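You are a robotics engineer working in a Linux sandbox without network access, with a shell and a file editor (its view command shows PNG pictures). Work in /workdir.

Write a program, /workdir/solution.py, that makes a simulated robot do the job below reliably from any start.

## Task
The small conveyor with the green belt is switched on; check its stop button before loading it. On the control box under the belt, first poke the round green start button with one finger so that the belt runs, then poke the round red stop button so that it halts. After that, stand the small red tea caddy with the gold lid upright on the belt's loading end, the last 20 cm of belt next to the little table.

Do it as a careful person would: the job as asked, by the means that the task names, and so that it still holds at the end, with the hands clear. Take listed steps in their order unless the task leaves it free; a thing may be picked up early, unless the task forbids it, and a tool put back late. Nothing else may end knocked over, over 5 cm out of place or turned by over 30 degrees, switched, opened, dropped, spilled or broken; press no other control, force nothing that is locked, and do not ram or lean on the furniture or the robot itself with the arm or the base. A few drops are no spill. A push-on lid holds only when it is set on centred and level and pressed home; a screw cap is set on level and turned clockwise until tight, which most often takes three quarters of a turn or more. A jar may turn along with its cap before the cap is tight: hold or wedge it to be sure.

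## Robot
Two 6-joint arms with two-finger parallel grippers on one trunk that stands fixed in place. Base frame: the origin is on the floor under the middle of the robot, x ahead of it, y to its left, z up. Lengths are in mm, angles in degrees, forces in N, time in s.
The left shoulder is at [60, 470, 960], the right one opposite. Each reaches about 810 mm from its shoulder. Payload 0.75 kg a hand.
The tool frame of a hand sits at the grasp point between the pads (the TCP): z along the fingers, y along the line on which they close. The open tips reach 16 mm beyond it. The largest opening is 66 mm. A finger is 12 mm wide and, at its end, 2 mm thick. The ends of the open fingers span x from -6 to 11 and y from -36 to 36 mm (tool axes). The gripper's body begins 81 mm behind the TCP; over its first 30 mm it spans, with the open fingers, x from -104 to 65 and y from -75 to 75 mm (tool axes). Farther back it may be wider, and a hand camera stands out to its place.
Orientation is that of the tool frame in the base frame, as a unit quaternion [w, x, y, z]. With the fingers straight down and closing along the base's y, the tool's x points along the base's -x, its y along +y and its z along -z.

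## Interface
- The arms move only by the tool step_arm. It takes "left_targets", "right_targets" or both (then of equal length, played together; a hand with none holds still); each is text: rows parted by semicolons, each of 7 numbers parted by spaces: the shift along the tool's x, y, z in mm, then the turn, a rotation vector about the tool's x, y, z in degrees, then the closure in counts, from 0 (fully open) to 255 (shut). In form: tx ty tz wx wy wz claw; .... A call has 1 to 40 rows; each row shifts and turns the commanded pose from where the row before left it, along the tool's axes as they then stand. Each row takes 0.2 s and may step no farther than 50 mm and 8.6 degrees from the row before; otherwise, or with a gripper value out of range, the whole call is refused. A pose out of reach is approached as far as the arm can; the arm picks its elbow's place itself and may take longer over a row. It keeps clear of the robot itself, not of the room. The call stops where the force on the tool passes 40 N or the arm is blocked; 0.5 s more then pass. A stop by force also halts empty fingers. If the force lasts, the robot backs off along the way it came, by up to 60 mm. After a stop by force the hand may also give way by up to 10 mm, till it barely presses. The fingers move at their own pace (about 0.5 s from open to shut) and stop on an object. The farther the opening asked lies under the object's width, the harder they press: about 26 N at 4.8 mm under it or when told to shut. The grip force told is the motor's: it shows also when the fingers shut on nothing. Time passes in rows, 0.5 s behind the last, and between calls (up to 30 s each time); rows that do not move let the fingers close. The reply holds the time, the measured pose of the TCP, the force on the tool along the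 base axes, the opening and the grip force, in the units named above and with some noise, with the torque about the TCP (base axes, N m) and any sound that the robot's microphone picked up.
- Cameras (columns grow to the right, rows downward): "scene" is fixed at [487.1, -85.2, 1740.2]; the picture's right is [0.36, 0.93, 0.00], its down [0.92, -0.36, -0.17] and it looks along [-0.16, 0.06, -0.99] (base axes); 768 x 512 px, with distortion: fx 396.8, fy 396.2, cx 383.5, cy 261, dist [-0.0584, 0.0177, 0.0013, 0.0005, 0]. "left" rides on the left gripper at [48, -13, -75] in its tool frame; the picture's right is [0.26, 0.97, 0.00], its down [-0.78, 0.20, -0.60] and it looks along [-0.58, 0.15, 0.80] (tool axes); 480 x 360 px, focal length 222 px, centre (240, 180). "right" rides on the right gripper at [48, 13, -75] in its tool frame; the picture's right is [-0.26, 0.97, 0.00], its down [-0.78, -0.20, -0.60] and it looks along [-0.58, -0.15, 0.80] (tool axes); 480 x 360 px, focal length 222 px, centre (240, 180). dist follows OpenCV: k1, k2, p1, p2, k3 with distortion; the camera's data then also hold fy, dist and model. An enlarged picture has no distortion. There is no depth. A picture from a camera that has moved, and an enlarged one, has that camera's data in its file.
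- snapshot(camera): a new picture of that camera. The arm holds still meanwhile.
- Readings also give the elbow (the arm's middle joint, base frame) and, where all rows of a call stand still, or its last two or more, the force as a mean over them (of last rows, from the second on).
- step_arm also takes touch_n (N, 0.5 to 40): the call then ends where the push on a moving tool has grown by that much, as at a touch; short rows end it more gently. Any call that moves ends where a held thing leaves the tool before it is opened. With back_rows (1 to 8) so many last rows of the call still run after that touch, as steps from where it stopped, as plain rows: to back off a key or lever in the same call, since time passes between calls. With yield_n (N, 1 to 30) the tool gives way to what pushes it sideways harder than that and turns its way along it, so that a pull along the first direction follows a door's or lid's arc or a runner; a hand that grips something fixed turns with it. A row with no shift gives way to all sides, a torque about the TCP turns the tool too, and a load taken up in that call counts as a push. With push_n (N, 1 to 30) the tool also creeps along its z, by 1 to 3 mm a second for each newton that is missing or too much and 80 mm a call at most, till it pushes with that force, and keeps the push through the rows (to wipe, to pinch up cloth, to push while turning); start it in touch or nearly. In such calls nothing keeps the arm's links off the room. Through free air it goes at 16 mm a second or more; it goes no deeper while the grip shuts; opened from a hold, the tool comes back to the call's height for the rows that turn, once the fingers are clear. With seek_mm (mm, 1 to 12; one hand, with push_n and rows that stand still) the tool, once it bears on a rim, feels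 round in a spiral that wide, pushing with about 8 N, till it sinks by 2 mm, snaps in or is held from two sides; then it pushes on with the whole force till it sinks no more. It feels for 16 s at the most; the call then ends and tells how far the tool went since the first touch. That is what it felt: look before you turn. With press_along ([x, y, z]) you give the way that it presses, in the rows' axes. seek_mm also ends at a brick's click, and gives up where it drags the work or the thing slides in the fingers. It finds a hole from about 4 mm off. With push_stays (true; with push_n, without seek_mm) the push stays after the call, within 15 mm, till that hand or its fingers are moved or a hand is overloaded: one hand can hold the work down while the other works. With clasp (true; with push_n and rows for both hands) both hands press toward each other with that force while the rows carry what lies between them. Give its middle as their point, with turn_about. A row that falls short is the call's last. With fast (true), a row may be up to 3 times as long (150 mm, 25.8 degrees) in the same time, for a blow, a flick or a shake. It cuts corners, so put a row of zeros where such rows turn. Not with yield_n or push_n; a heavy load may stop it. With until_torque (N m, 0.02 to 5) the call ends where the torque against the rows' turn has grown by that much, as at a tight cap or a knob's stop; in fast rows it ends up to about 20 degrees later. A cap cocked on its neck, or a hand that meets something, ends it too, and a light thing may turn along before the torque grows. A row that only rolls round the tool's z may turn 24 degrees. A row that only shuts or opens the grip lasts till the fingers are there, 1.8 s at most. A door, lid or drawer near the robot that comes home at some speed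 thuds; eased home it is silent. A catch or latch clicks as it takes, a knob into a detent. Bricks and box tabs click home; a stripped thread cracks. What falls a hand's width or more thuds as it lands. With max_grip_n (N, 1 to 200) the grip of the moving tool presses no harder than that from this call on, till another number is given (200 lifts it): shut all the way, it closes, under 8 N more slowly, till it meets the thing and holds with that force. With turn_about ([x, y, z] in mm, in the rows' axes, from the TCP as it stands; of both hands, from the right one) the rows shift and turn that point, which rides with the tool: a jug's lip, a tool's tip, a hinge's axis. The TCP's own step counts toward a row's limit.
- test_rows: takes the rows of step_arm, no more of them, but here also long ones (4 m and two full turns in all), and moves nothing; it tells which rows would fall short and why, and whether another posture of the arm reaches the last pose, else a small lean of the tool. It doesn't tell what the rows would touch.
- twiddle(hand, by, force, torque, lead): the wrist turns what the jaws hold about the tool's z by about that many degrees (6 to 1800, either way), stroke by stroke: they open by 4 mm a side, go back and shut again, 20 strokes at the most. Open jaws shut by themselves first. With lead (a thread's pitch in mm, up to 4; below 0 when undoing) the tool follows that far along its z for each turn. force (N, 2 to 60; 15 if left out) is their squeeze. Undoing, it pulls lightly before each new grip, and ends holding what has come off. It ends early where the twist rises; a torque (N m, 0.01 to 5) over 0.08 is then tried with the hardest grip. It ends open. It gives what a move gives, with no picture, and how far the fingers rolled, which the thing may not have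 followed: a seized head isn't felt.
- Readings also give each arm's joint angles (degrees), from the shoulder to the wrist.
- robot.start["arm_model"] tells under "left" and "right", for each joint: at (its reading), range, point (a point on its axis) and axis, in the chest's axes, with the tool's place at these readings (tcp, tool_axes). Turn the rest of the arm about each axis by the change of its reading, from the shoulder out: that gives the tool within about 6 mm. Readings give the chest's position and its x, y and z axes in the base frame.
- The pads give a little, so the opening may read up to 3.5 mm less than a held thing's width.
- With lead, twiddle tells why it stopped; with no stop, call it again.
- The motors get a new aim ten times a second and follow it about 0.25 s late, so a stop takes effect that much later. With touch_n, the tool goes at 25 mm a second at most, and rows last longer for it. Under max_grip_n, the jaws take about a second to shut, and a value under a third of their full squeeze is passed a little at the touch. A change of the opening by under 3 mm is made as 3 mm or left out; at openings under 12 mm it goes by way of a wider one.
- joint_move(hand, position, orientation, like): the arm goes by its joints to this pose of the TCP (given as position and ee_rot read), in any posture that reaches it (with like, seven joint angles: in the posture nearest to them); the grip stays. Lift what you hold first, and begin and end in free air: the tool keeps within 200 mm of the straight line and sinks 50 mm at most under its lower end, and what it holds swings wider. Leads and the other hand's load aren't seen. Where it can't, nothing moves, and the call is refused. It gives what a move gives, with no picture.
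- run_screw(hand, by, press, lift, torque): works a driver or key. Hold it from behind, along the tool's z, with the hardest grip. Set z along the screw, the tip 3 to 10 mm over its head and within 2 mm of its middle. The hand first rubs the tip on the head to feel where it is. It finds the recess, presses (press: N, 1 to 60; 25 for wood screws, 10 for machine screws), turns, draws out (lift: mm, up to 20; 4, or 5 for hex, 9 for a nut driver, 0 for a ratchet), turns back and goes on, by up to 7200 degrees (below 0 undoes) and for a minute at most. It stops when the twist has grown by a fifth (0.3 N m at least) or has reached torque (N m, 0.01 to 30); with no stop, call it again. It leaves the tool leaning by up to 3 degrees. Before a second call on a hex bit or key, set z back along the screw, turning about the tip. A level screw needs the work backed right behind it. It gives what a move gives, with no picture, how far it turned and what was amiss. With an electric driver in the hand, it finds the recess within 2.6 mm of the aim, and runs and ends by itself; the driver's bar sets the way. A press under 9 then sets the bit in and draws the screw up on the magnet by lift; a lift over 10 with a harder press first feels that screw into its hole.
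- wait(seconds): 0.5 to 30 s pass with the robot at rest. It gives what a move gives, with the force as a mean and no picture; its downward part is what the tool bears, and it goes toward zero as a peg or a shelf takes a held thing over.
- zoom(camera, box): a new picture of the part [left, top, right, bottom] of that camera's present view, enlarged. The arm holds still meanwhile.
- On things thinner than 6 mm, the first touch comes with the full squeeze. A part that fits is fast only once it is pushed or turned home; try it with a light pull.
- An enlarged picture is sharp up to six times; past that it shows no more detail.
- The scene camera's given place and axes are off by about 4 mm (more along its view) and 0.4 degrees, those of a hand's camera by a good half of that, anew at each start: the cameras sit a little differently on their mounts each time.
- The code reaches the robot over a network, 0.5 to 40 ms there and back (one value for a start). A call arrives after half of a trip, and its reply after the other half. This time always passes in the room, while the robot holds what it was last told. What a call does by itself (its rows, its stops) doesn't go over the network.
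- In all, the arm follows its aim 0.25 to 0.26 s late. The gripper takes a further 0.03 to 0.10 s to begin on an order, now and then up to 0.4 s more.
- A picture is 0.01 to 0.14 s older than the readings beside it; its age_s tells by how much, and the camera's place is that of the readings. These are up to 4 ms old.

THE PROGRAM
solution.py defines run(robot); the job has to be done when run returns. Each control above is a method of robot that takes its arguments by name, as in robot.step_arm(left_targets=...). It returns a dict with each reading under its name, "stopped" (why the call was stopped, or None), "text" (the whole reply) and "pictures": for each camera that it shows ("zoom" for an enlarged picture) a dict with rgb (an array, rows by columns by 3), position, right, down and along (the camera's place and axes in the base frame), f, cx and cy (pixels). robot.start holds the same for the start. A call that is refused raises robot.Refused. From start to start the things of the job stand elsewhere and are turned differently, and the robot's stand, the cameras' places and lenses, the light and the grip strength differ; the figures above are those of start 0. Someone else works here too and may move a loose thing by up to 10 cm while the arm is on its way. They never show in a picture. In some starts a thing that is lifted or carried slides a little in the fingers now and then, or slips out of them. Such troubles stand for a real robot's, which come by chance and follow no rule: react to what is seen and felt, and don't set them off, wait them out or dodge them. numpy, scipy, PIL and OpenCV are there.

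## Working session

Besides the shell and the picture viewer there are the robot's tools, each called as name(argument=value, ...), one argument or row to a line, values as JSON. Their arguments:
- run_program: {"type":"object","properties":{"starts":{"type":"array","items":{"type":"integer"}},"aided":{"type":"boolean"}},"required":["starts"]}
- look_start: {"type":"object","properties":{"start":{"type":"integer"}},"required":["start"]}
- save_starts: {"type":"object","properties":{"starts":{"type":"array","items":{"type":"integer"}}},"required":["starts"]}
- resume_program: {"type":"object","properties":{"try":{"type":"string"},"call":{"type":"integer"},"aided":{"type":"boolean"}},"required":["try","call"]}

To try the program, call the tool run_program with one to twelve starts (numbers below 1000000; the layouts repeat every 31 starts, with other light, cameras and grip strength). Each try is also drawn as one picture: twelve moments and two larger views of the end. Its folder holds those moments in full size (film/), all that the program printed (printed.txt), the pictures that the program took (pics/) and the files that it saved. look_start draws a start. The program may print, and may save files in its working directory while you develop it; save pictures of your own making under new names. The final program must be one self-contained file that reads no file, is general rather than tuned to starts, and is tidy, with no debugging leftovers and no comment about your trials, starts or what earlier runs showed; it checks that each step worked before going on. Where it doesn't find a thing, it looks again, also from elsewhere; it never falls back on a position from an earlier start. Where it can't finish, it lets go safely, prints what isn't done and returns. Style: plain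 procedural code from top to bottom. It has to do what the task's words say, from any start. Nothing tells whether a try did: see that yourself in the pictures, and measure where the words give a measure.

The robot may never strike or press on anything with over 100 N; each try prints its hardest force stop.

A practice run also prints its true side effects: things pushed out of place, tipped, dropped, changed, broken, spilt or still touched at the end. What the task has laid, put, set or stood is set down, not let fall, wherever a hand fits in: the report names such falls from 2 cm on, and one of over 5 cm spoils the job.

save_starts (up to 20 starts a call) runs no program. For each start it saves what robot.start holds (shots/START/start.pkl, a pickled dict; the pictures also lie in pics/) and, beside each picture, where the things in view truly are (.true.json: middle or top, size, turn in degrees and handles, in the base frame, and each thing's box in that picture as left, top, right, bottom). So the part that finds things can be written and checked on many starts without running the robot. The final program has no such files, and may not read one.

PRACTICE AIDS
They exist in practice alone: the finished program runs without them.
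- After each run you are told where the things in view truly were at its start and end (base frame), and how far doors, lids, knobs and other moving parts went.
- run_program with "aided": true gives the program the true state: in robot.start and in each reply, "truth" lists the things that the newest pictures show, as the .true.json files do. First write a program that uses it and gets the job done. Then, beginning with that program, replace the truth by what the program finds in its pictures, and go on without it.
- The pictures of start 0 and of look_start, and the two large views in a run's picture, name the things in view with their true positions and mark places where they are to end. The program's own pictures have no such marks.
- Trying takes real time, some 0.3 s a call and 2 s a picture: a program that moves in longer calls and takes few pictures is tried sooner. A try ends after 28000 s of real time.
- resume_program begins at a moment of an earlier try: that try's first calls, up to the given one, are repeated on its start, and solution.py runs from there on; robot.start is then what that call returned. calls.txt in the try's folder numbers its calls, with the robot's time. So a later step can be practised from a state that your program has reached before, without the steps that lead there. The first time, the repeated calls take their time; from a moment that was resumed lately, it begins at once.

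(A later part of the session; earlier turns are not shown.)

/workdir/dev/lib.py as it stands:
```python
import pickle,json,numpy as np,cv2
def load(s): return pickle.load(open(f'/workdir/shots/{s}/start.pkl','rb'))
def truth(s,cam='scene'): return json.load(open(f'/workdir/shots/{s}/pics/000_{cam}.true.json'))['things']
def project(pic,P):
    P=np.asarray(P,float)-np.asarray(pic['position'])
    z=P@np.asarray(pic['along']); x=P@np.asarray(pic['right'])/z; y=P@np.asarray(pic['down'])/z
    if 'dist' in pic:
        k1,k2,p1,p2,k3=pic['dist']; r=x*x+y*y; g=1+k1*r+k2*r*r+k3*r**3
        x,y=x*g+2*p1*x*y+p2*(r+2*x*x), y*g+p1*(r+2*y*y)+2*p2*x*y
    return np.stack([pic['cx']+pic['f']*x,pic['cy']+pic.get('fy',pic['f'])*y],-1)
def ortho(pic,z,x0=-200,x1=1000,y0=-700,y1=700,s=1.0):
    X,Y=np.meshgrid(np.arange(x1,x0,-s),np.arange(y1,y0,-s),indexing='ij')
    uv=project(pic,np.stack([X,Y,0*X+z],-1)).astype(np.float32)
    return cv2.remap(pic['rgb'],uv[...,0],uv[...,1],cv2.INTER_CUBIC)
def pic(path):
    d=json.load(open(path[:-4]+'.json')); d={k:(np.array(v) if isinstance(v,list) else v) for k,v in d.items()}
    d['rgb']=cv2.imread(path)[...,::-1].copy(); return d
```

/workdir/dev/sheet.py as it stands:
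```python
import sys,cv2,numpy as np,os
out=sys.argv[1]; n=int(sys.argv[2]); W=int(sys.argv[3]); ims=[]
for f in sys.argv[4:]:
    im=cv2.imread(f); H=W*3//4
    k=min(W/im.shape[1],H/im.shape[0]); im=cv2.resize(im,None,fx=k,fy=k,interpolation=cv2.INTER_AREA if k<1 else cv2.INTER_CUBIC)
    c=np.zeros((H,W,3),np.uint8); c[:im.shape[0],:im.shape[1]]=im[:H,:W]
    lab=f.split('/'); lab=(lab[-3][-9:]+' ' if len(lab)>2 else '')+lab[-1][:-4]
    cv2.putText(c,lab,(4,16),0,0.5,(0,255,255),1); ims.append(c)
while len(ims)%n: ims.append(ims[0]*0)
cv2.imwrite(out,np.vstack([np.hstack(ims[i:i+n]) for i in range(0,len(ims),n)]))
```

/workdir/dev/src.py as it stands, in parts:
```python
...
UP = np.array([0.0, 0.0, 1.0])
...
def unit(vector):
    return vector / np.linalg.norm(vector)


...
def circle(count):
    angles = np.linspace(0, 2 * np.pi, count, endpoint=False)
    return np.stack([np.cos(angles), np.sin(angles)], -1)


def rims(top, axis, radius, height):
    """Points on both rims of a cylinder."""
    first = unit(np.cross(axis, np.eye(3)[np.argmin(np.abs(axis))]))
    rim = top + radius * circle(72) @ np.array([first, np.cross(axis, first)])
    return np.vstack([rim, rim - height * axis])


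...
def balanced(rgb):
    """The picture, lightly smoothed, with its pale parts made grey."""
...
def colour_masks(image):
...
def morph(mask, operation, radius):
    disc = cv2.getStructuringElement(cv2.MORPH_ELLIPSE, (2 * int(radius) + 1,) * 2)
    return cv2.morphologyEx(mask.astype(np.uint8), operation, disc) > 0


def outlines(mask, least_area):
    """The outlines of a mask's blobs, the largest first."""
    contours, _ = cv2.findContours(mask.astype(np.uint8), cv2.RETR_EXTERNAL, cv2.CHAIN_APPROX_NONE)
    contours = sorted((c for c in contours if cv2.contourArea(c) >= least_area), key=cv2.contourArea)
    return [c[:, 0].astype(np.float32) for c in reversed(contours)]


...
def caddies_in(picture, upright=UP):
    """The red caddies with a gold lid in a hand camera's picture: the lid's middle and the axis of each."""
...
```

View /tmp/a.png

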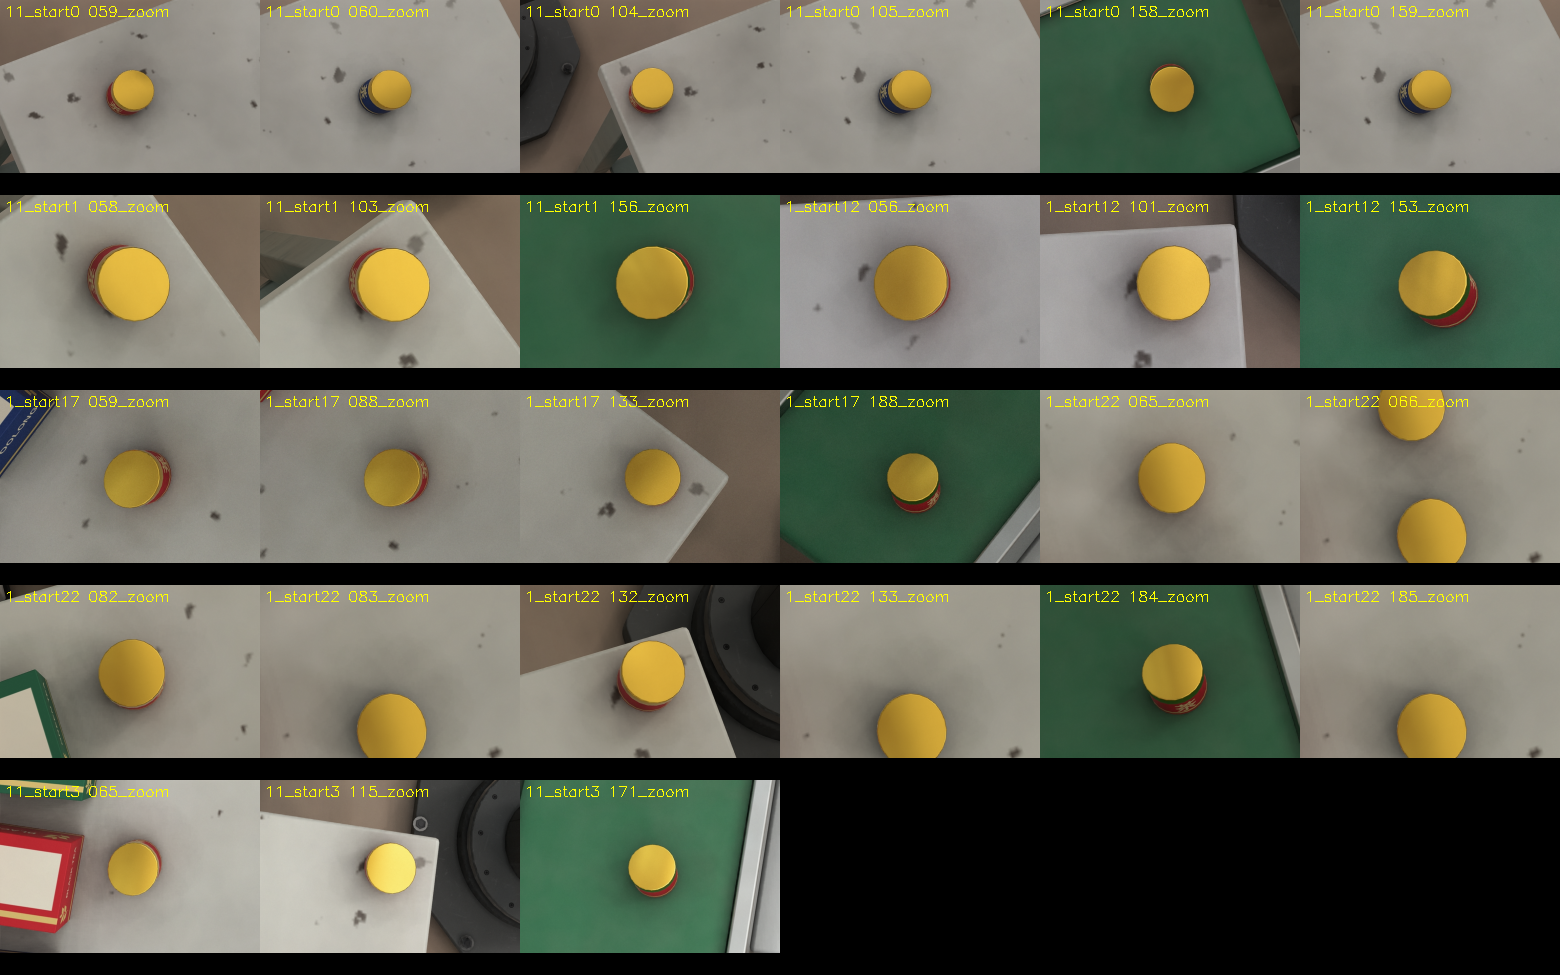

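```bash
cd /workdir && c(){ sed 's/\[.stops so far[^]]*\]//; s/  */ /g' $1 | cut -c1-200; }; c runs/011_start17/printed.txt | awk '/^GRASP/{n++} n==1{print; if(++k>14) exit}'; echo; c runs/011_start22/printed.txt | awk '/^plan/{n++} n==1{print; if(++k>14) exit}'; for s in 0 1 3 12 17 22; do echo "== $s"; c runs/011_start$s/printed.txt | awk '/^GRASP/{k=0;n=1} n{if(/^t=/){print; if(++k>8) n=0}}' | tail -9 | cut -c1-140; done
```

```text
GRASP left tcp-scene [-8.7 7.6 -3.6]
t=58.5 l d=[0. 0. 0.] p=[567.9 400.1 822.7] F=[-13. 0.9 3. ] w=45.9 q=[ 6 35 0 85 6 51 -6] ['[567.0, 398.0, 818.0]0']
t=59.6 l d=[ 0. 0. 25.] p=[563.1 400.1 825.5] F=[-2.7 -0.4 -9.8] w=45.9 q=[ 6 35 0 84 6 54 -6] ['[562.0, 399.0, 821.0]2']
t=60.5 l d=[ 0. 0. 22.2] p=[564.4 400.3 847.4] F=[-1.4 -0.1 -9.8] w=45.9 q=[ 6 34 0 83 6 57 -5] ['[563.0, 399.0, 843.0]2']
t=62.8 l d=[-43.9 -63.2 0.1] p=[525.2 340.2 855.8] F=[5.1 0. 1.8] w=0.0 q=[14 28 0 91 6 54 -6] stopped in row 4 (left hand): the held thing left the tool; the commanded pose is now the measured one ['
t=64.3 l d=[0. 0. 0.] p=[524.7 340.1 855.8] F=[-4.5 1.3 -0.6] w=65.6 q=[14 28 0 91 6 54 -6] ['[527.0, 338.0, 818.0]0']
t=65.7 l d=[ 0. 0. 74.2] p=[524.6 339.6 916. ] F=[ 2.1 -0.6 -8.9] w=65.6 q=[14 24 0 84 6 66 -5] ['[527.0, 338.0, 818.0]0']
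t=66.7 l d=[ 0. 0. 14.] p=[525.8 339.8 929.1] F=[-0.4 0.1 -9.8] w=65.6 q=[14 24 0 83 6 68 -5] ['[527.0, 338.0, 818.0]0']
t=68.8 l d=[-235.8 180.2 100.9] p=[ 298.3 517.8 1050.4] F=[12. 1.3 5. ] w=65.6 q=[-13 -24 0 116 2 85 -12] ['[527.0, 338.0, 818.0]0']
lids [array([536.2, 332. , 836. ])] [165.6]
caddy at [536.2 332. 836. ] from end -308.16995396108285 -148.11831931483997
plan left [536.2 332. 836. ] to [396. 140. 836.] lift 25 swivel 0 pitch 76 wrist 451
t=71.1 l d=[ 207.7 -177. -58.3] p=[495.6 346. 991.3] F=[-14.7 4.4 -3.4] w=65.6 q=[16 11 0 90 1 67 0] ['[527.0, 338.0, 818.0]0']
t=72.0 l d=[ 10.4 -5.2 -39.2] p=[510.3 338.9 957.9] F=[2.6 0. 5.8] w=65.6 q=[16 15 0 91 1 61 0] ['[527.0, 338.0, 818.0]0']
 lid [525.3 335.2 831. ] [11.1 4.4 99.3] 0.19 red 236 768

plan left [549. 258.6 836. ] to [386. 140. 836.] lift 25 swivel -30 pitch 76 wrist 495
t=55.5 l d=[ 240.6 -236.2 -35.3] p=[527.5 286.9 997.1] F=[-18.4 6.8 -5.2] w=65.9 q=[ 18 21 0 74 9 73 -37] ['[550.0, 264.0, 818.0]0']
t=56.4 l d=[ 2.7 -3.1 -45. ] p=[534.2 281.4 958.3] F=[ 4.8 -1. 6.5] w=65.9 q=[ 18 23 0 78 9 66 -38] ['[550.0, 264.0, 818.0]0']
 lid [548.3 264.1 827.1] [ 8.5 0.6 99.6] 0.28 red 151 714
HOVER off [10.4 6.2 -7.4]
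t=57.8 l d=[ 10.2 3.6 -38.7] p=[541.2 282.6 913.7] F=[-20.3 4.8 -2.3] w=65.9 q=[ 18 31 0 75 10 69 -39] ['[550.0, 264.0, 818.0]0']
 lid [548.6 262.7 829.9] [ 3.8 -2.7 99.9] 0.27 red 220 894
 stage 104 top [551.8 260.4 830.8] miss [-0.9 -4.7 -8.1] axis [ 3.8 -2.7 99.9]
t=58.9 l d=[ -1.3 -6.2 -13.3] p=[543.7 277.1 902.2] F=[ 7.3 -2.7 5.1] w=65.9 q=[ 19 30 0 77 9 64 -38] ['[550.0, 264.0, 818.0]0']
 lid [549.8 263.8 829.5] [ 5.6 -2.1 99.8] 0.24 red 288 1079
 stage 82 top [553.9 262.3 830.3] miss [ 2.4 -0.7 1.8] axis [ 5.6 -2.1 99.8]
t=59.9 l d=[ 1.2 -2.8 -21.8] p=[545.6 274.2 884.2] F=[ 4.7 -0.7 6.1] w=65.9 q=[ 19 32 0 78 9 61 -38] ['[585.0, 218.0, 818.0]0']
 lid [583.5 213. 826.9] [ 3.1 -1. 99.9] 0.16 red 528 1162
t=61.4 l d=[ 0. 0. 45.8] p=[539.6 275.9 902.8] F=[-2.7 1.1 -9.1] w=65.9 q=[ 19 31 0 75 8 67 -37] ['[609.0, 186.0, 818.0]0']
t=62.5 l d=[ 0. 0. 27.2] p=[540.6 275.4 929.5] F=[-1.3 0.6 -9.2] w=65.9 q=[ 19 30 0 72 8 72 -36] ['[609.0, 186.0, 818.0]0']
== 0
t=96.5 r d=[0. 0. 0.] p=[357.8 138.1 833.7] F=[ -9.2 -17.6 3.5] w=44.7 q=[ 62 51 0 62 16 26 -13] ['[345.0, 141.0, 818.0]0']
t=97.8 r d=[ 0. 0. 40.] p=[355.3 133. 839. ] F=[ 0.5 -2.1 -10.4] w=44.7 q=[ 62 50 0 61 14 31 -10] ['[343.0, 135.0, 824.0]1']
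t=98.9 r d=[ 0. 0. 34.7] p=[356.9 134.8 874.1] F=[-0.2 -2.8 -9.4] w=44.7 q=[62 48 0 59 13 36 -8] ['[346.0, 137.0, 859.0]1']
t=100.1 r d=[ 55.3 -46.5 -0.1] p=[410.3 93. 880.5] F=[16.6 23.5 -4.2] w=44.7 q=[56 45 0 64 13 33 -9] ['[399.0, 97.0, 867.0]1']
t=101.4 r d=[ 57.3 -51.2 -6.6] p=[466.8 42.3 875.4] F=[18.2 21.1 -4.7] w=44.7 q=[ 49 43 0 68 14 31 -11] ['[455.0, 47.0, 863.0]0']
t=102.5 r d=[ 56.1 -47.1 -1.5] p=[520.9 -6. 874.7] F=[ 1. 0. -7.3] w=44.7 q=[ 43 43 0 68 14 31 -10] ['[509.0, 0.0, 863.0]0']
t=103.7 r d=[ 57.4 -45.3 -0.9] p=[579.2 -49.2 896.5] F=[-19.8 -14.5 -0.1] w=43.7 q=[37 44 0 63 13 33 -9] ['[565.0, -44.0, 885.0]2']
t=105.0 r d=[ 54.4 -48.6 -22.8] p=[633.4 -97.3 873.4] F=[-23.7 -13.5 2.1] w=43.7 q=[31 49 0 57 12 33 -8] ['[620.0, -90.0, 863.0]2']
t=106.2 r d=[-0. -0. -8.] p=[635.8 -96.3 869.6] F=[-8.3 -4. 4. ] w=43.7 q=[31 50 0 57 12 32 -8] ['[622.0, -89.0, 859.0]2']
== 1
t=95.0 r d=[0. 0. 0.] p=[338. 147.1 829.1] F=[ -6.1 -12.3 3.8] w=45.2 q=[66 51 0 65 -5 21 5] ['[342.0, 134.0, 819.0]0']
t=96.3 r d=[ 0. 0. 40.] p=[336.3 141.6 836.1] F=[-0.8 -2.8 -8.7] w=45.2 q=[66 50 0 64 -5 26 4] ['[340.0, 128.0, 826.0]2']
t=97.4 r d=[ 0. 0. 33.] p=[336.2 142.8 867.3] F=[-1.2 -2.5 -9.2] w=45.2 q=[66 47 0 63 -4 30 3] ['[340.0, 130.0, 857.0]2']
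t=98.5 r d=[ 54.7 -44.7 0.4] p=[390.6 101.2 875.9] F=[12.2 24.8 -4.5] w=45.2 q=[61 44 0 68 -5 28 4] ['[393.0, 88.0, 865.0]2']
t=99.7 r d=[ 55. -47.8 -7.9] p=[447. 54.5 867.5] F=[15.5 22.3 -5.3] w=45.2 q=[54 43 0 71 -5 25 4] ['[449.0, 42.0, 856.0]1']
t=100.8 r d=[ 53.3 -45.8 0.9] p=[497.8 9.5 867.9] F=[10.4 11.6 -6.5] w=45.2 q=[48 42 0 72 -5 25 4] ['[498.0, -2.0, 856.0]2']
t=102.0 r d=[ 57.2 -45.5 0.8] p=[557.3 -36.1 889.6] F=[-12.7 -12.1 -1.1] w=45.2 q=[42 42 0 69 -4 27 3] ['[557.0, -46.0, 877.0]0']
t=103.1 r d=[ 52.4 -44.6 -20.5] p=[607.5 -84.3 875.6] F=[-18.1 -12.9 2.3] w=45.2 q=[36 45 0 66 -5 27 4] ['[606.0, -93.0, 863.0]1']
t=104.2 r d=[-0. -0. -8.] p=[609.5 -83.1 869.3] F=[-6. -4.7 4.2] w=45.2 q=[36 46 0 66 -5 26 4] ['[608.0, -93.0, 857.0]1']
== 3
t=105.0 r d=[0. 0. 0.] p=[340.2 99.2 824.4] F=[ -9.9 -19.2 2.4] w=45.2 q=[64 49 0 63 -2 41 3] ['[338.0, 87.0, 818.0]0']
t=106.4 r d=[ 0. 0. 40.] p=[338.5 94.6 834.8] F=[-2.1 -3.7 -8.4] w=45.2 q=[64 48 0 61 -2 46 3] ['[336.0, 83.0, 829.0]2']
t=107.5 r d=[ 0. 0. 29.6] p=[339.9 96.6 864.6] F=[-2.1 -3.5 -9.3] w=45.2 q=[64 46 0 58 -2 50 2] ['[337.0, 86.0, 859.0]2']
t=108.6 r d=[ 48.7 -45.5 -0. ] p=[389.4 54.7 872.5] F=[15.5 24.6 -3.2] w=45.2 q=[58 43 0 64 -2 48 2] ['[385.0, 44.0, 867.0]2']
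t=109.9 r d=[ 47.8 -49.1 -8. ] p=[437.6 4.7 865.3] F=[16.2 21.1 -3.8] w=45.2 q=[52 40 0 70 -2 44 3] ['[433.0, -5.0, 861.0]1']
t=111.0 r d=[ 48.3 -44.5 -0.8] p=[484.7 -38. 864.8] F=[18.9 19.4 -3.9] w=45.2 q=[46 40 0 70 -3 44 3] ['[479.0, -47.0, 861.0]1']
t=112.1 r d=[ 49.8 -47.3 -0.4] p=[532.1 -86.2 869.4] F=[-8.3 -6.7 -6. ] w=45.2 q=[40 40 0 70 -2 44 3] ['[526.0, -95.0, 866.0]1']
t=113.2 r d=[ 51.1 -44.6 -5. ] p=[ 585. -129.8 878.9] F=[-21.7 -13.7 -1.4] w=45.2 q=[34 42 0 64 -2 46 2] ['[578.0, -138.0, 875.0]1']
t=114.4 r d=[-0. -0. -8.] p=[ 585.5 -129.4 871.1] F=[-15. -9.7 1.6] w=45.2 q=[34 43 0 64 -2 46 3] ['[579.0, -137.0, 867.0]1']
== 12
t=93.3 r d=[0. 0. 0.] p=[332.7 208.9 826.3] F=[-4.1 -8.8 3.9] w=42.9 q=[69 62 0 45 -5 23 6] ['[339.0, 189.0, 818.0]0']
t=94.6 r d=[ 0. 0. 40.] p=[331. 204.1 831.7] F=[-1.3 -2.7 -8.8] w=42.9 q=[69 62 0 44 -4 27 4] ['[337.0, 185.0, 824.0]3']
t=95.7 r d=[ 0. 0. 34.6] p=[331.7 205.1 865.7] F=[-1.4 -1.5 -9. ] w=42.9 q=[69 59 0 42 -4 32 4] ['[337.0, 186.0, 858.0]3']
t=96.9 r d=[ 57.9 -45.2 0.1] p=[390. 162. 873.1] F=[14.4 29.2 -4. ] w=42.9 q=[63 54 0 52 -4 28 5] ['[393.0, 143.0, 866.0]2']
t=98.0 r d=[ 57.5 -47.2 -7.2] p=[448.2 115.4 868.1] F=[15.8 23.2 -5.4] w=42.9 q=[57 52 0 57 -5 24 6] ['[450.0, 96.0, 861.0]2']
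t=99.2 r d=[ 57.2 -45.8 -2. ] p=[505.3 68.1 866.3] F=[18.8 23.2 -4.7] w=42.9 q=[51 51 0 59 -6 23 6] ['[506.0, 49.0, 859.0]2']
t=100.3 r d=[ 58. -43.7 -0.1] p=[563.5 28. 890. ] F=[-16.4 -16.9 0.5] w=42.9 q=[45 50 0 56 -6 24 6] ['[563.0, 10.0, 882.0]0']
t=101.6 r d=[ 57.7 -48.8 -23.7] p=[619.9 -20.5 867.4] F=[-20.2 -18.9 1.4] w=42.9 q=[39 55 0 52 -6 24 6] ['[618.0, -38.0, 860.0]0']
t=102.8 r d=[-0. -0. -8.] p=[620.8 -20. 861.9] F=[-8.4 -6.9 3.8] w=42.9 q=[39 56 0 52 -6 24 6] ['[618.0, -37.0, 854.0]0']
== 17
t=117.7 r d=[0. 0. 0.] p=[397.2 152.2 831.7] F=[ -8.9 -17.7 4.1] w=43.5 q=[61 55 0 60 3 13 -1] ['[395.0, 141.0, 818.0]0']
t=119.0 r d=[ 0. 0. 40.] p=[394.8 147.8 834.3] F=[ 0.4 -0.8 -9.1] w=43.5 q=[61 54 0 59 2 18 0] ['[393.0, 136.0, 821.0]3']
t=120.4 r d=[ 0. 0. 37.4] p=[395.8 150.4 872.2] F=[ 0. 0.1 -10.6] w=43.5 q=[61 51 0 57 2 23 0] ['[394.0, 138.0, 859.0]3']
t=121.5 r d=[ 48.8 -46.4 -0.1] p=[443.2 106.8 879.3] F=[15.7 25. -5.7] w=43.5 q=[56 48 0 64 2 20 0] ['[440.0, 96.0, 866.0]2']
t=122.6 r d=[ 50.1 -49.2 -7.3] p=[491.9 59.2 872.3] F=[15.8 21.2 -5.5] w=43.5 q=[51 46 0 68 2 17 1] ['[488.0, 50.0, 860.0]2']
t=124.0 r d=[ 50.2 -48. -0.4] p=[542.2 10.1 870.7] F=[15.4 14.8 -7.3] w=43.5 q=[45 46 0 69 3 16 -1] ['[537.0, 2.0, 858.0]2']
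t=125.1 r d=[ 48.7 -45.3 1.1] p=[588.9 -34.3 882.7] F=[-9.6 -6.5 -4. ] w=43.5 q=[39 46 0 67 2 17 0] ['[583.0, -41.0, 870.0]1']
t=126.2 r d=[ 50.8 -47.3 -11. ] p=[639.7 -81.6 886.9] F=[-20.4 -12.5 2.3] w=43.5 q=[34 48 0 63 2 18 0] ['[634.0, -87.0, 875.0]1']
t=127.3 r d=[-0. -0. -8.] p=[640.7 -81.2 880.5] F=[-13. -7.3 4.2] w=43.5 q=[34 48 0 63 3 17 -1] ['[635.0, -86.0, 868.0]1']
== 22
t=119.3 r d=[0. 0. 0.] p=[387.8 139.9 823.7] F=[-11.1 -19.4 4. ] w=45.2 q=[62 53 0 62 1 17 0] ['[389.0, 134.0, 818.0]0']
t=120.6 r d=[ 0. 0. 40.] p=[385.4 135.7 830.3] F=[-2.3 -2.8 -8.6] w=45.2 q=[62 52 0 62 0 21 0] ['[386.0, 129.0, 825.0]2']
t=121.7 r d=[ 0. 0. 33.4] p=[386. 137.7 864.1] F=[-1.5 -1.4 -8.8] w=45.2 q=[62 50 0 60 0 25 0] ['[387.0, 131.0, 859.0]2']
t=122.9 r d=[ 48.6 -44. -0.1] p=[435.6 96.9 870.7] F=[15. 24.1 -4.3] w=45.2 q=[56 47 0 65 0 23 0] ['[436.0, 90.0, 865.0]2']
t=124.0 r d=[ 47.6 -47.1 -6.8] p=[482.6 49.8 865.7] F=[16.1 20.5 -4.7] w=45.2 q=[51 45 0 69 1 21 -1] ['[483.0, 43.0, 859.0]2']
t=125.2 r d=[ 49.2 -44. -1.8] p=[531.5 6.2 866.5] F=[11.9 14.2 -5. ] w=45.2 q=[45 45 0 69 0 20 0] ['[531.0, -1.0, 860.0]2']
t=126.5 r d=[ 48.9 -44.3 -2.7] p=[581.4 -37.6 880. ] F=[-15.5 -12.5 0.1] w=45.2 q=[40 45 0 67 0 21 0] ['[580.0, -44.0, 873.0]1']
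t=127.6 r d=[ 47.6 -44.5 -16.3] p=[628.1 -81.6 867.1] F=[-19.8 -12.6 2.9] w=45.2 q=[34 48 0 63 0 21 0] ['[626.0, -88.0, 859.0]0']
t=128.8 r d=[-0. -0. -8.] p=[629.7 -81.1 862.2] F=[-8.9 -5.8 4.1] w=45.2 q=[34 49 0 63 0 20 0] ['[628.0, -88.0, 854.0]0']
```

```bash
cd /workdir && python3 dev/sheet.py /tmp/a.png 4 400 $(for s in 0 1 3 12 17 22; do ls runs/011_start$s/pics/*right.png | tail -2; done)
```

```text
(no output)
```

View /tmp/a.png

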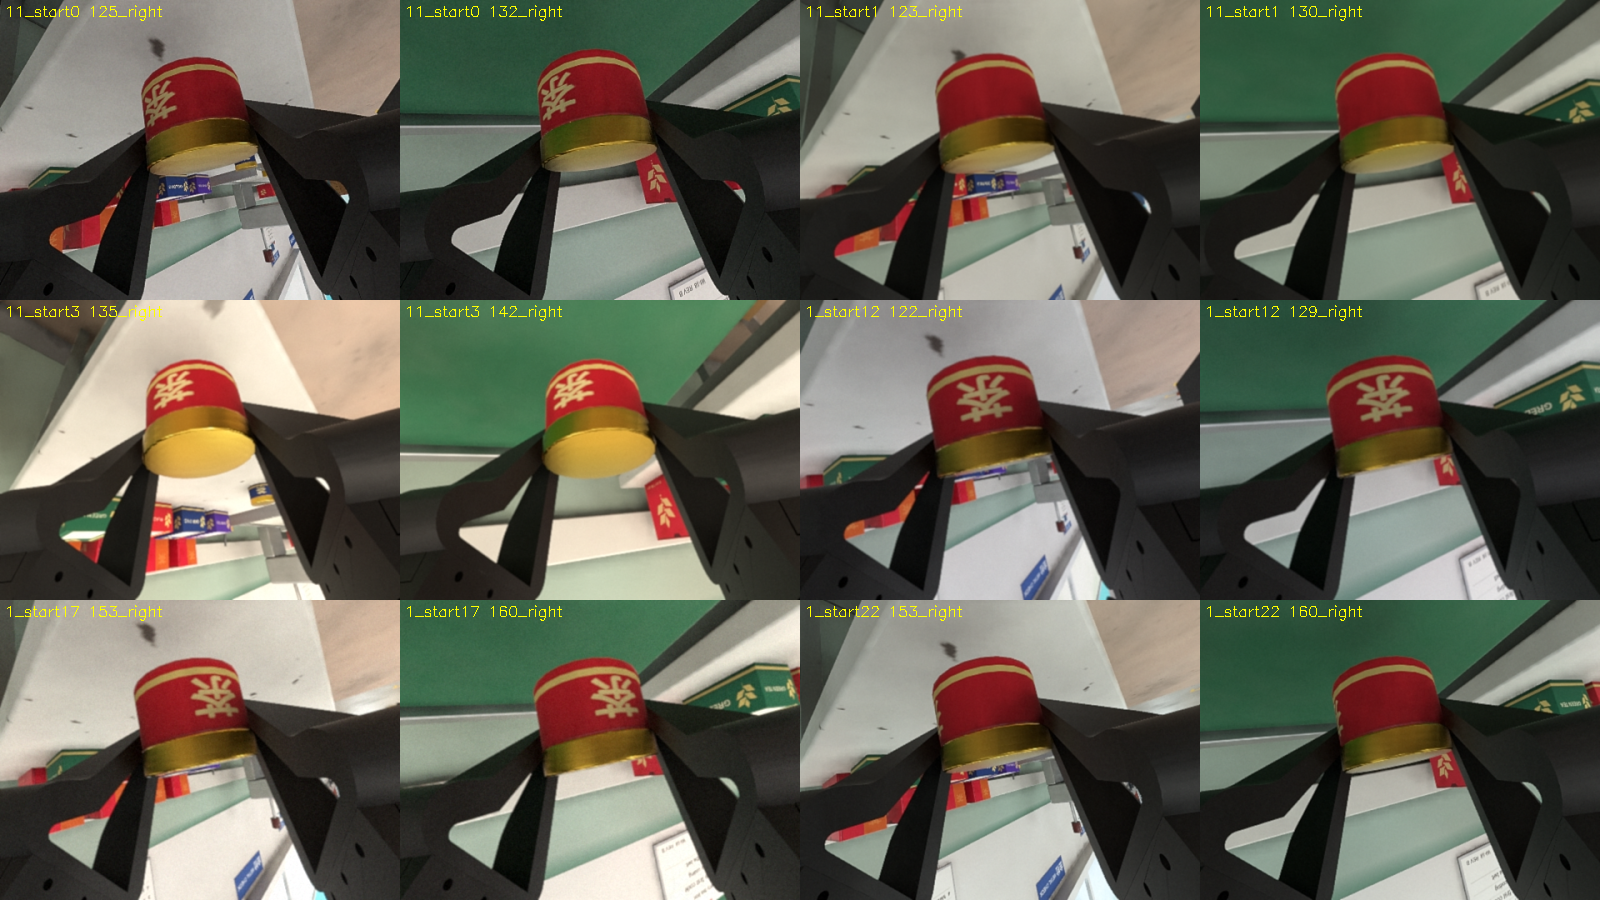

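```bash
cd /workdir && cat > dev/t_held.py <<'E'
import sys,glob; sys.path.insert(0,'/workdir/dev')
from lib import pic; from src import *
ims=[]
for f in sys.argv[1:]:
    p=pic(f); s=1 if 'right' in f else -1
    C=np.array([[-0.26*s,0.97,0],[-0.78,-0.2*s,-0.6],[-0.58,-0.15*s,0.8]]); u,_,v=np.linalg.svd(C); C=u@v
    R=np.array([p['right'],p['down'],p['along']]).T@C; tcp=p['position']-R@[48,13*s,-75]
    m=colour_masks(balanced(p['rgb']))
    red=outlines(morph(m['red'],cv2.MORPH_CLOSE,5),500)[0]
    im=cv2.resize(p['rgb'],None,fx=2,fy=2,interpolation=cv2.INTER_CUBIC)
    ax=UP
    import re
    log=open(f.split('/pics')[0]+'/printed.txt').read()
    ax=unit(np.array(re.findall(r'axis \[([^\]]*)\]',log)[-1].split(),float))
    for q in project(p,rims(tcp+10*ax,ax,24,36)): cv2.circle(im,tuple((q*2).astype(int)),1,(0,255,255),-1)
    for q in project(p,rims(tcp+10*ax,ax,24,10)): cv2.circle(im,tuple((q*2).astype(int)),1,(0,255,255),-1)
    for y in(-23,23):
        for x in(-6,11): cv2.circle(im,tuple((2*project(p,tcp+R@[x,y,16])).astype(int)),3,(0,255,0),-1)
        cv2.circle(im,tuple((2*project(p,tcp+R@[0,y,0])).astype(int)),3,(255,0,255),-1)
    ims.append(im[80:560,240:720])
cv2.imwrite('/tmp/a.png',np.vstack([np.hstack(ims[:3]),np.hstack(ims[3:])])[...,::-1])
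E
python3 dev/t_held.py $(for s in 0 1 3 12 17 22; do ls runs/011_start$s/pics/*right.png | tail -2 | head -1; done)
```

```text
(no output)
```

View /tmp/a.png

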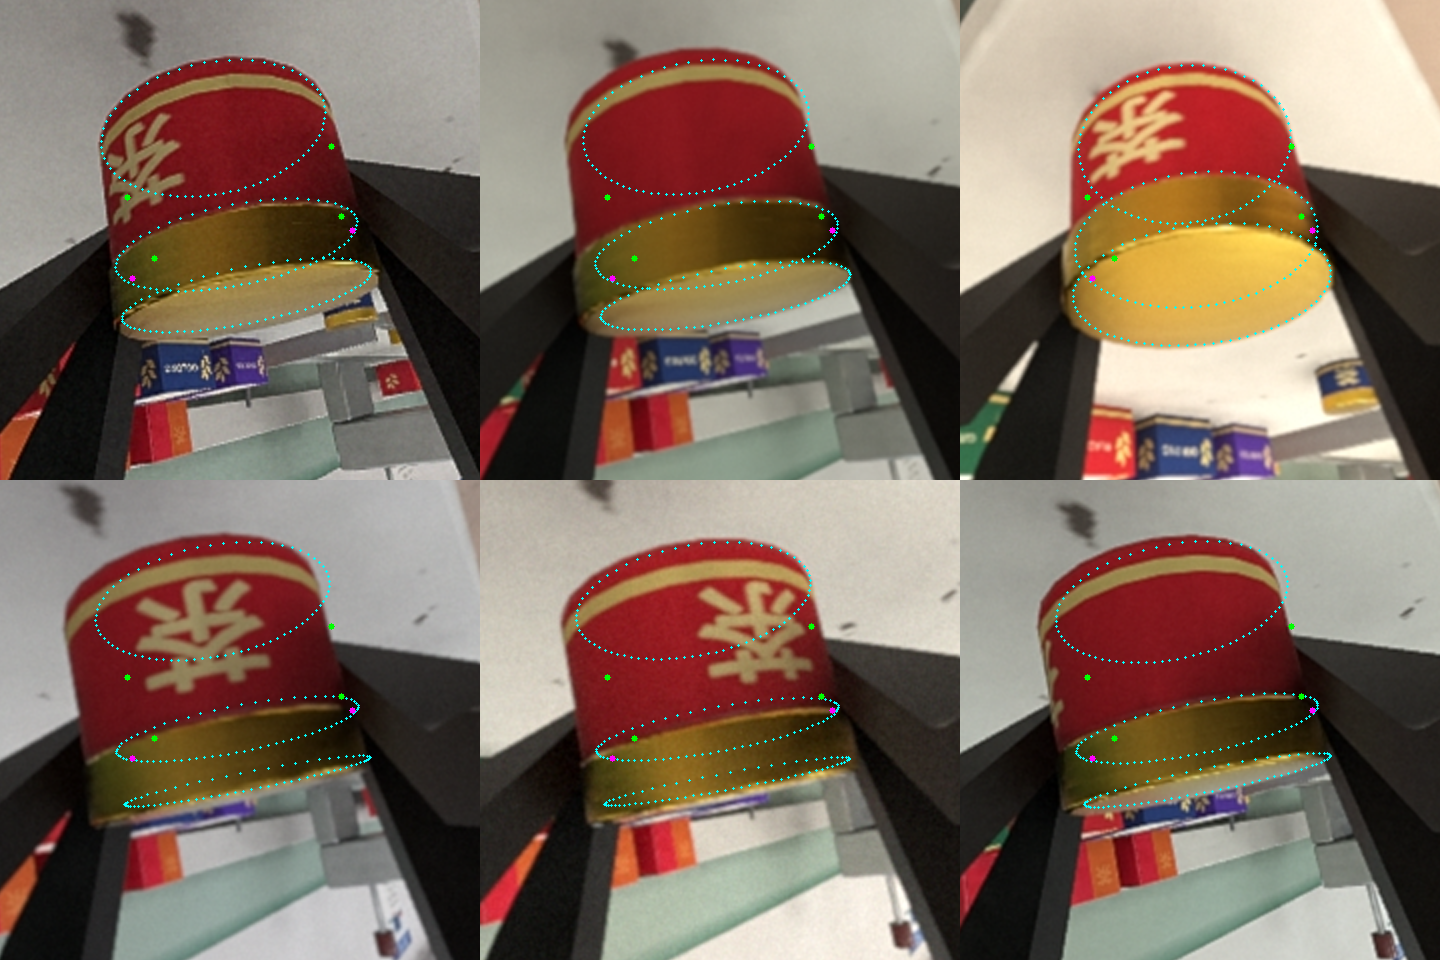

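```bash
cd /workdir && cat > dev/t_fit.py <<'E'
import sys,glob; sys.path.insert(0,'/workdir/dev')
from lib import pic; import src; from src import *
src.VERBOSE=False
ims=[]
for f in sys.argv[2:]:
    p=pic(f); m=colour_masks(balanced(p['rgb']))
    F=caddies_in(p)
    if not F: print(f,'none'); continue
    top,ax=F[0][:2]; K=4
    im=cv2.resize(p['rgb'],None,fx=K,fy=K,interpolation=cv2.INTER_CUBIC)
    for name,col in(('gold',(0,0,255)),('red',(0,255,0))):
        big=cv2.resize(m[name].astype(np.uint8),None,fx=K,fy=K,interpolation=cv2.INTER_NEAREST)
        cv2.drawContours(im,cv2.findContours(big,cv2.RETR_LIST,cv2.CHAIN_APPROX_NONE)[0],-1,col,1)
    for h in (10,36):
        for q in project(p,rims(top,ax,24,h)): cv2.circle(im,tuple(((q+0.5)*K).astype(int)),1,(0,255,255),-1)
    c=((project(p,top-18*ax)+0.5)*K).astype(int)
    im=cv2.copyMakeBorder(im,400,400,400,400,cv2.BORDER_CONSTANT)
    ims.append(im[c[1]+200:c[1]+600,c[0]+200:c[0]+600]); print(f,top,ax*100,np.linalg.norm(top-p['position']).round(),p['f'])
n=int(sys.argv[1])
while len(ims)%n: ims.append(ims[0]*0)
cv2.imwrite('/tmp/a.png',np.vstack([np.hstack(ims[i:i+n]) for i in range(0,len(ims),n)])[...,::-1])
E
python3 dev/t_fit.py 4 $(for s in 12 17 3; do ls runs/011_start$s/pics/*right.png | tail -6 | head -4; done)
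```

```text
runs/011_start12/pics/107_right.png [332.7 210.4 836.7] [ -0.2   0.8 100. ] 180.0 222.0
runs/011_start12/pics/109_right.png [331.7 208.  836.9] [ -1.1   0.8 100. ] 159.0 222.0
runs/011_start12/pics/111_right.png [331.7 206.9 836.9] [ -0.6   1.9 100. ] 140.0 222.0
runs/011_start12/pics/113_right.png [332.1 207.2 836.4] [ 0.2  4.  99.9] 127.0 222.0
runs/011_start17/pics/139_right.png [399.3 155.2 843.3] [ 2.1 -3.6 99.9] 180.0 222.0
runs/011_start17/pics/141_right.png [397.8 153.9 843.6] [ 3.  -4.2 99.9] 158.0 222.0
runs/011_start17/pics/143_right.png [396.9 152.6 843.6] [ 4.3 -2.3 99.9] 141.0 222.0
runs/011_start17/pics/145_right.png [396.6 152.4 843. ] [ 4.8 -0.6 99.9] 126.0 222.0
runs/011_start3/pics/121_right.png [343.7  98.1 834.4] [ -1.3   1.2 100. ] 176.0 222.0
runs/011_start3/pics/123_right.png [342.8  97.5 833.8] [ -1.2   0.9 100. ] 157.0 222.0
runs/011_start3/pics/125_right.png [342.   97.2 834.3] [ -1.7   1.4 100. ] 138.0 222.0
runs/011_start3/pics/127_right.png [341.7  97.  834.7] [ -0.8   1.7 100. ] 123.0 222.0
```

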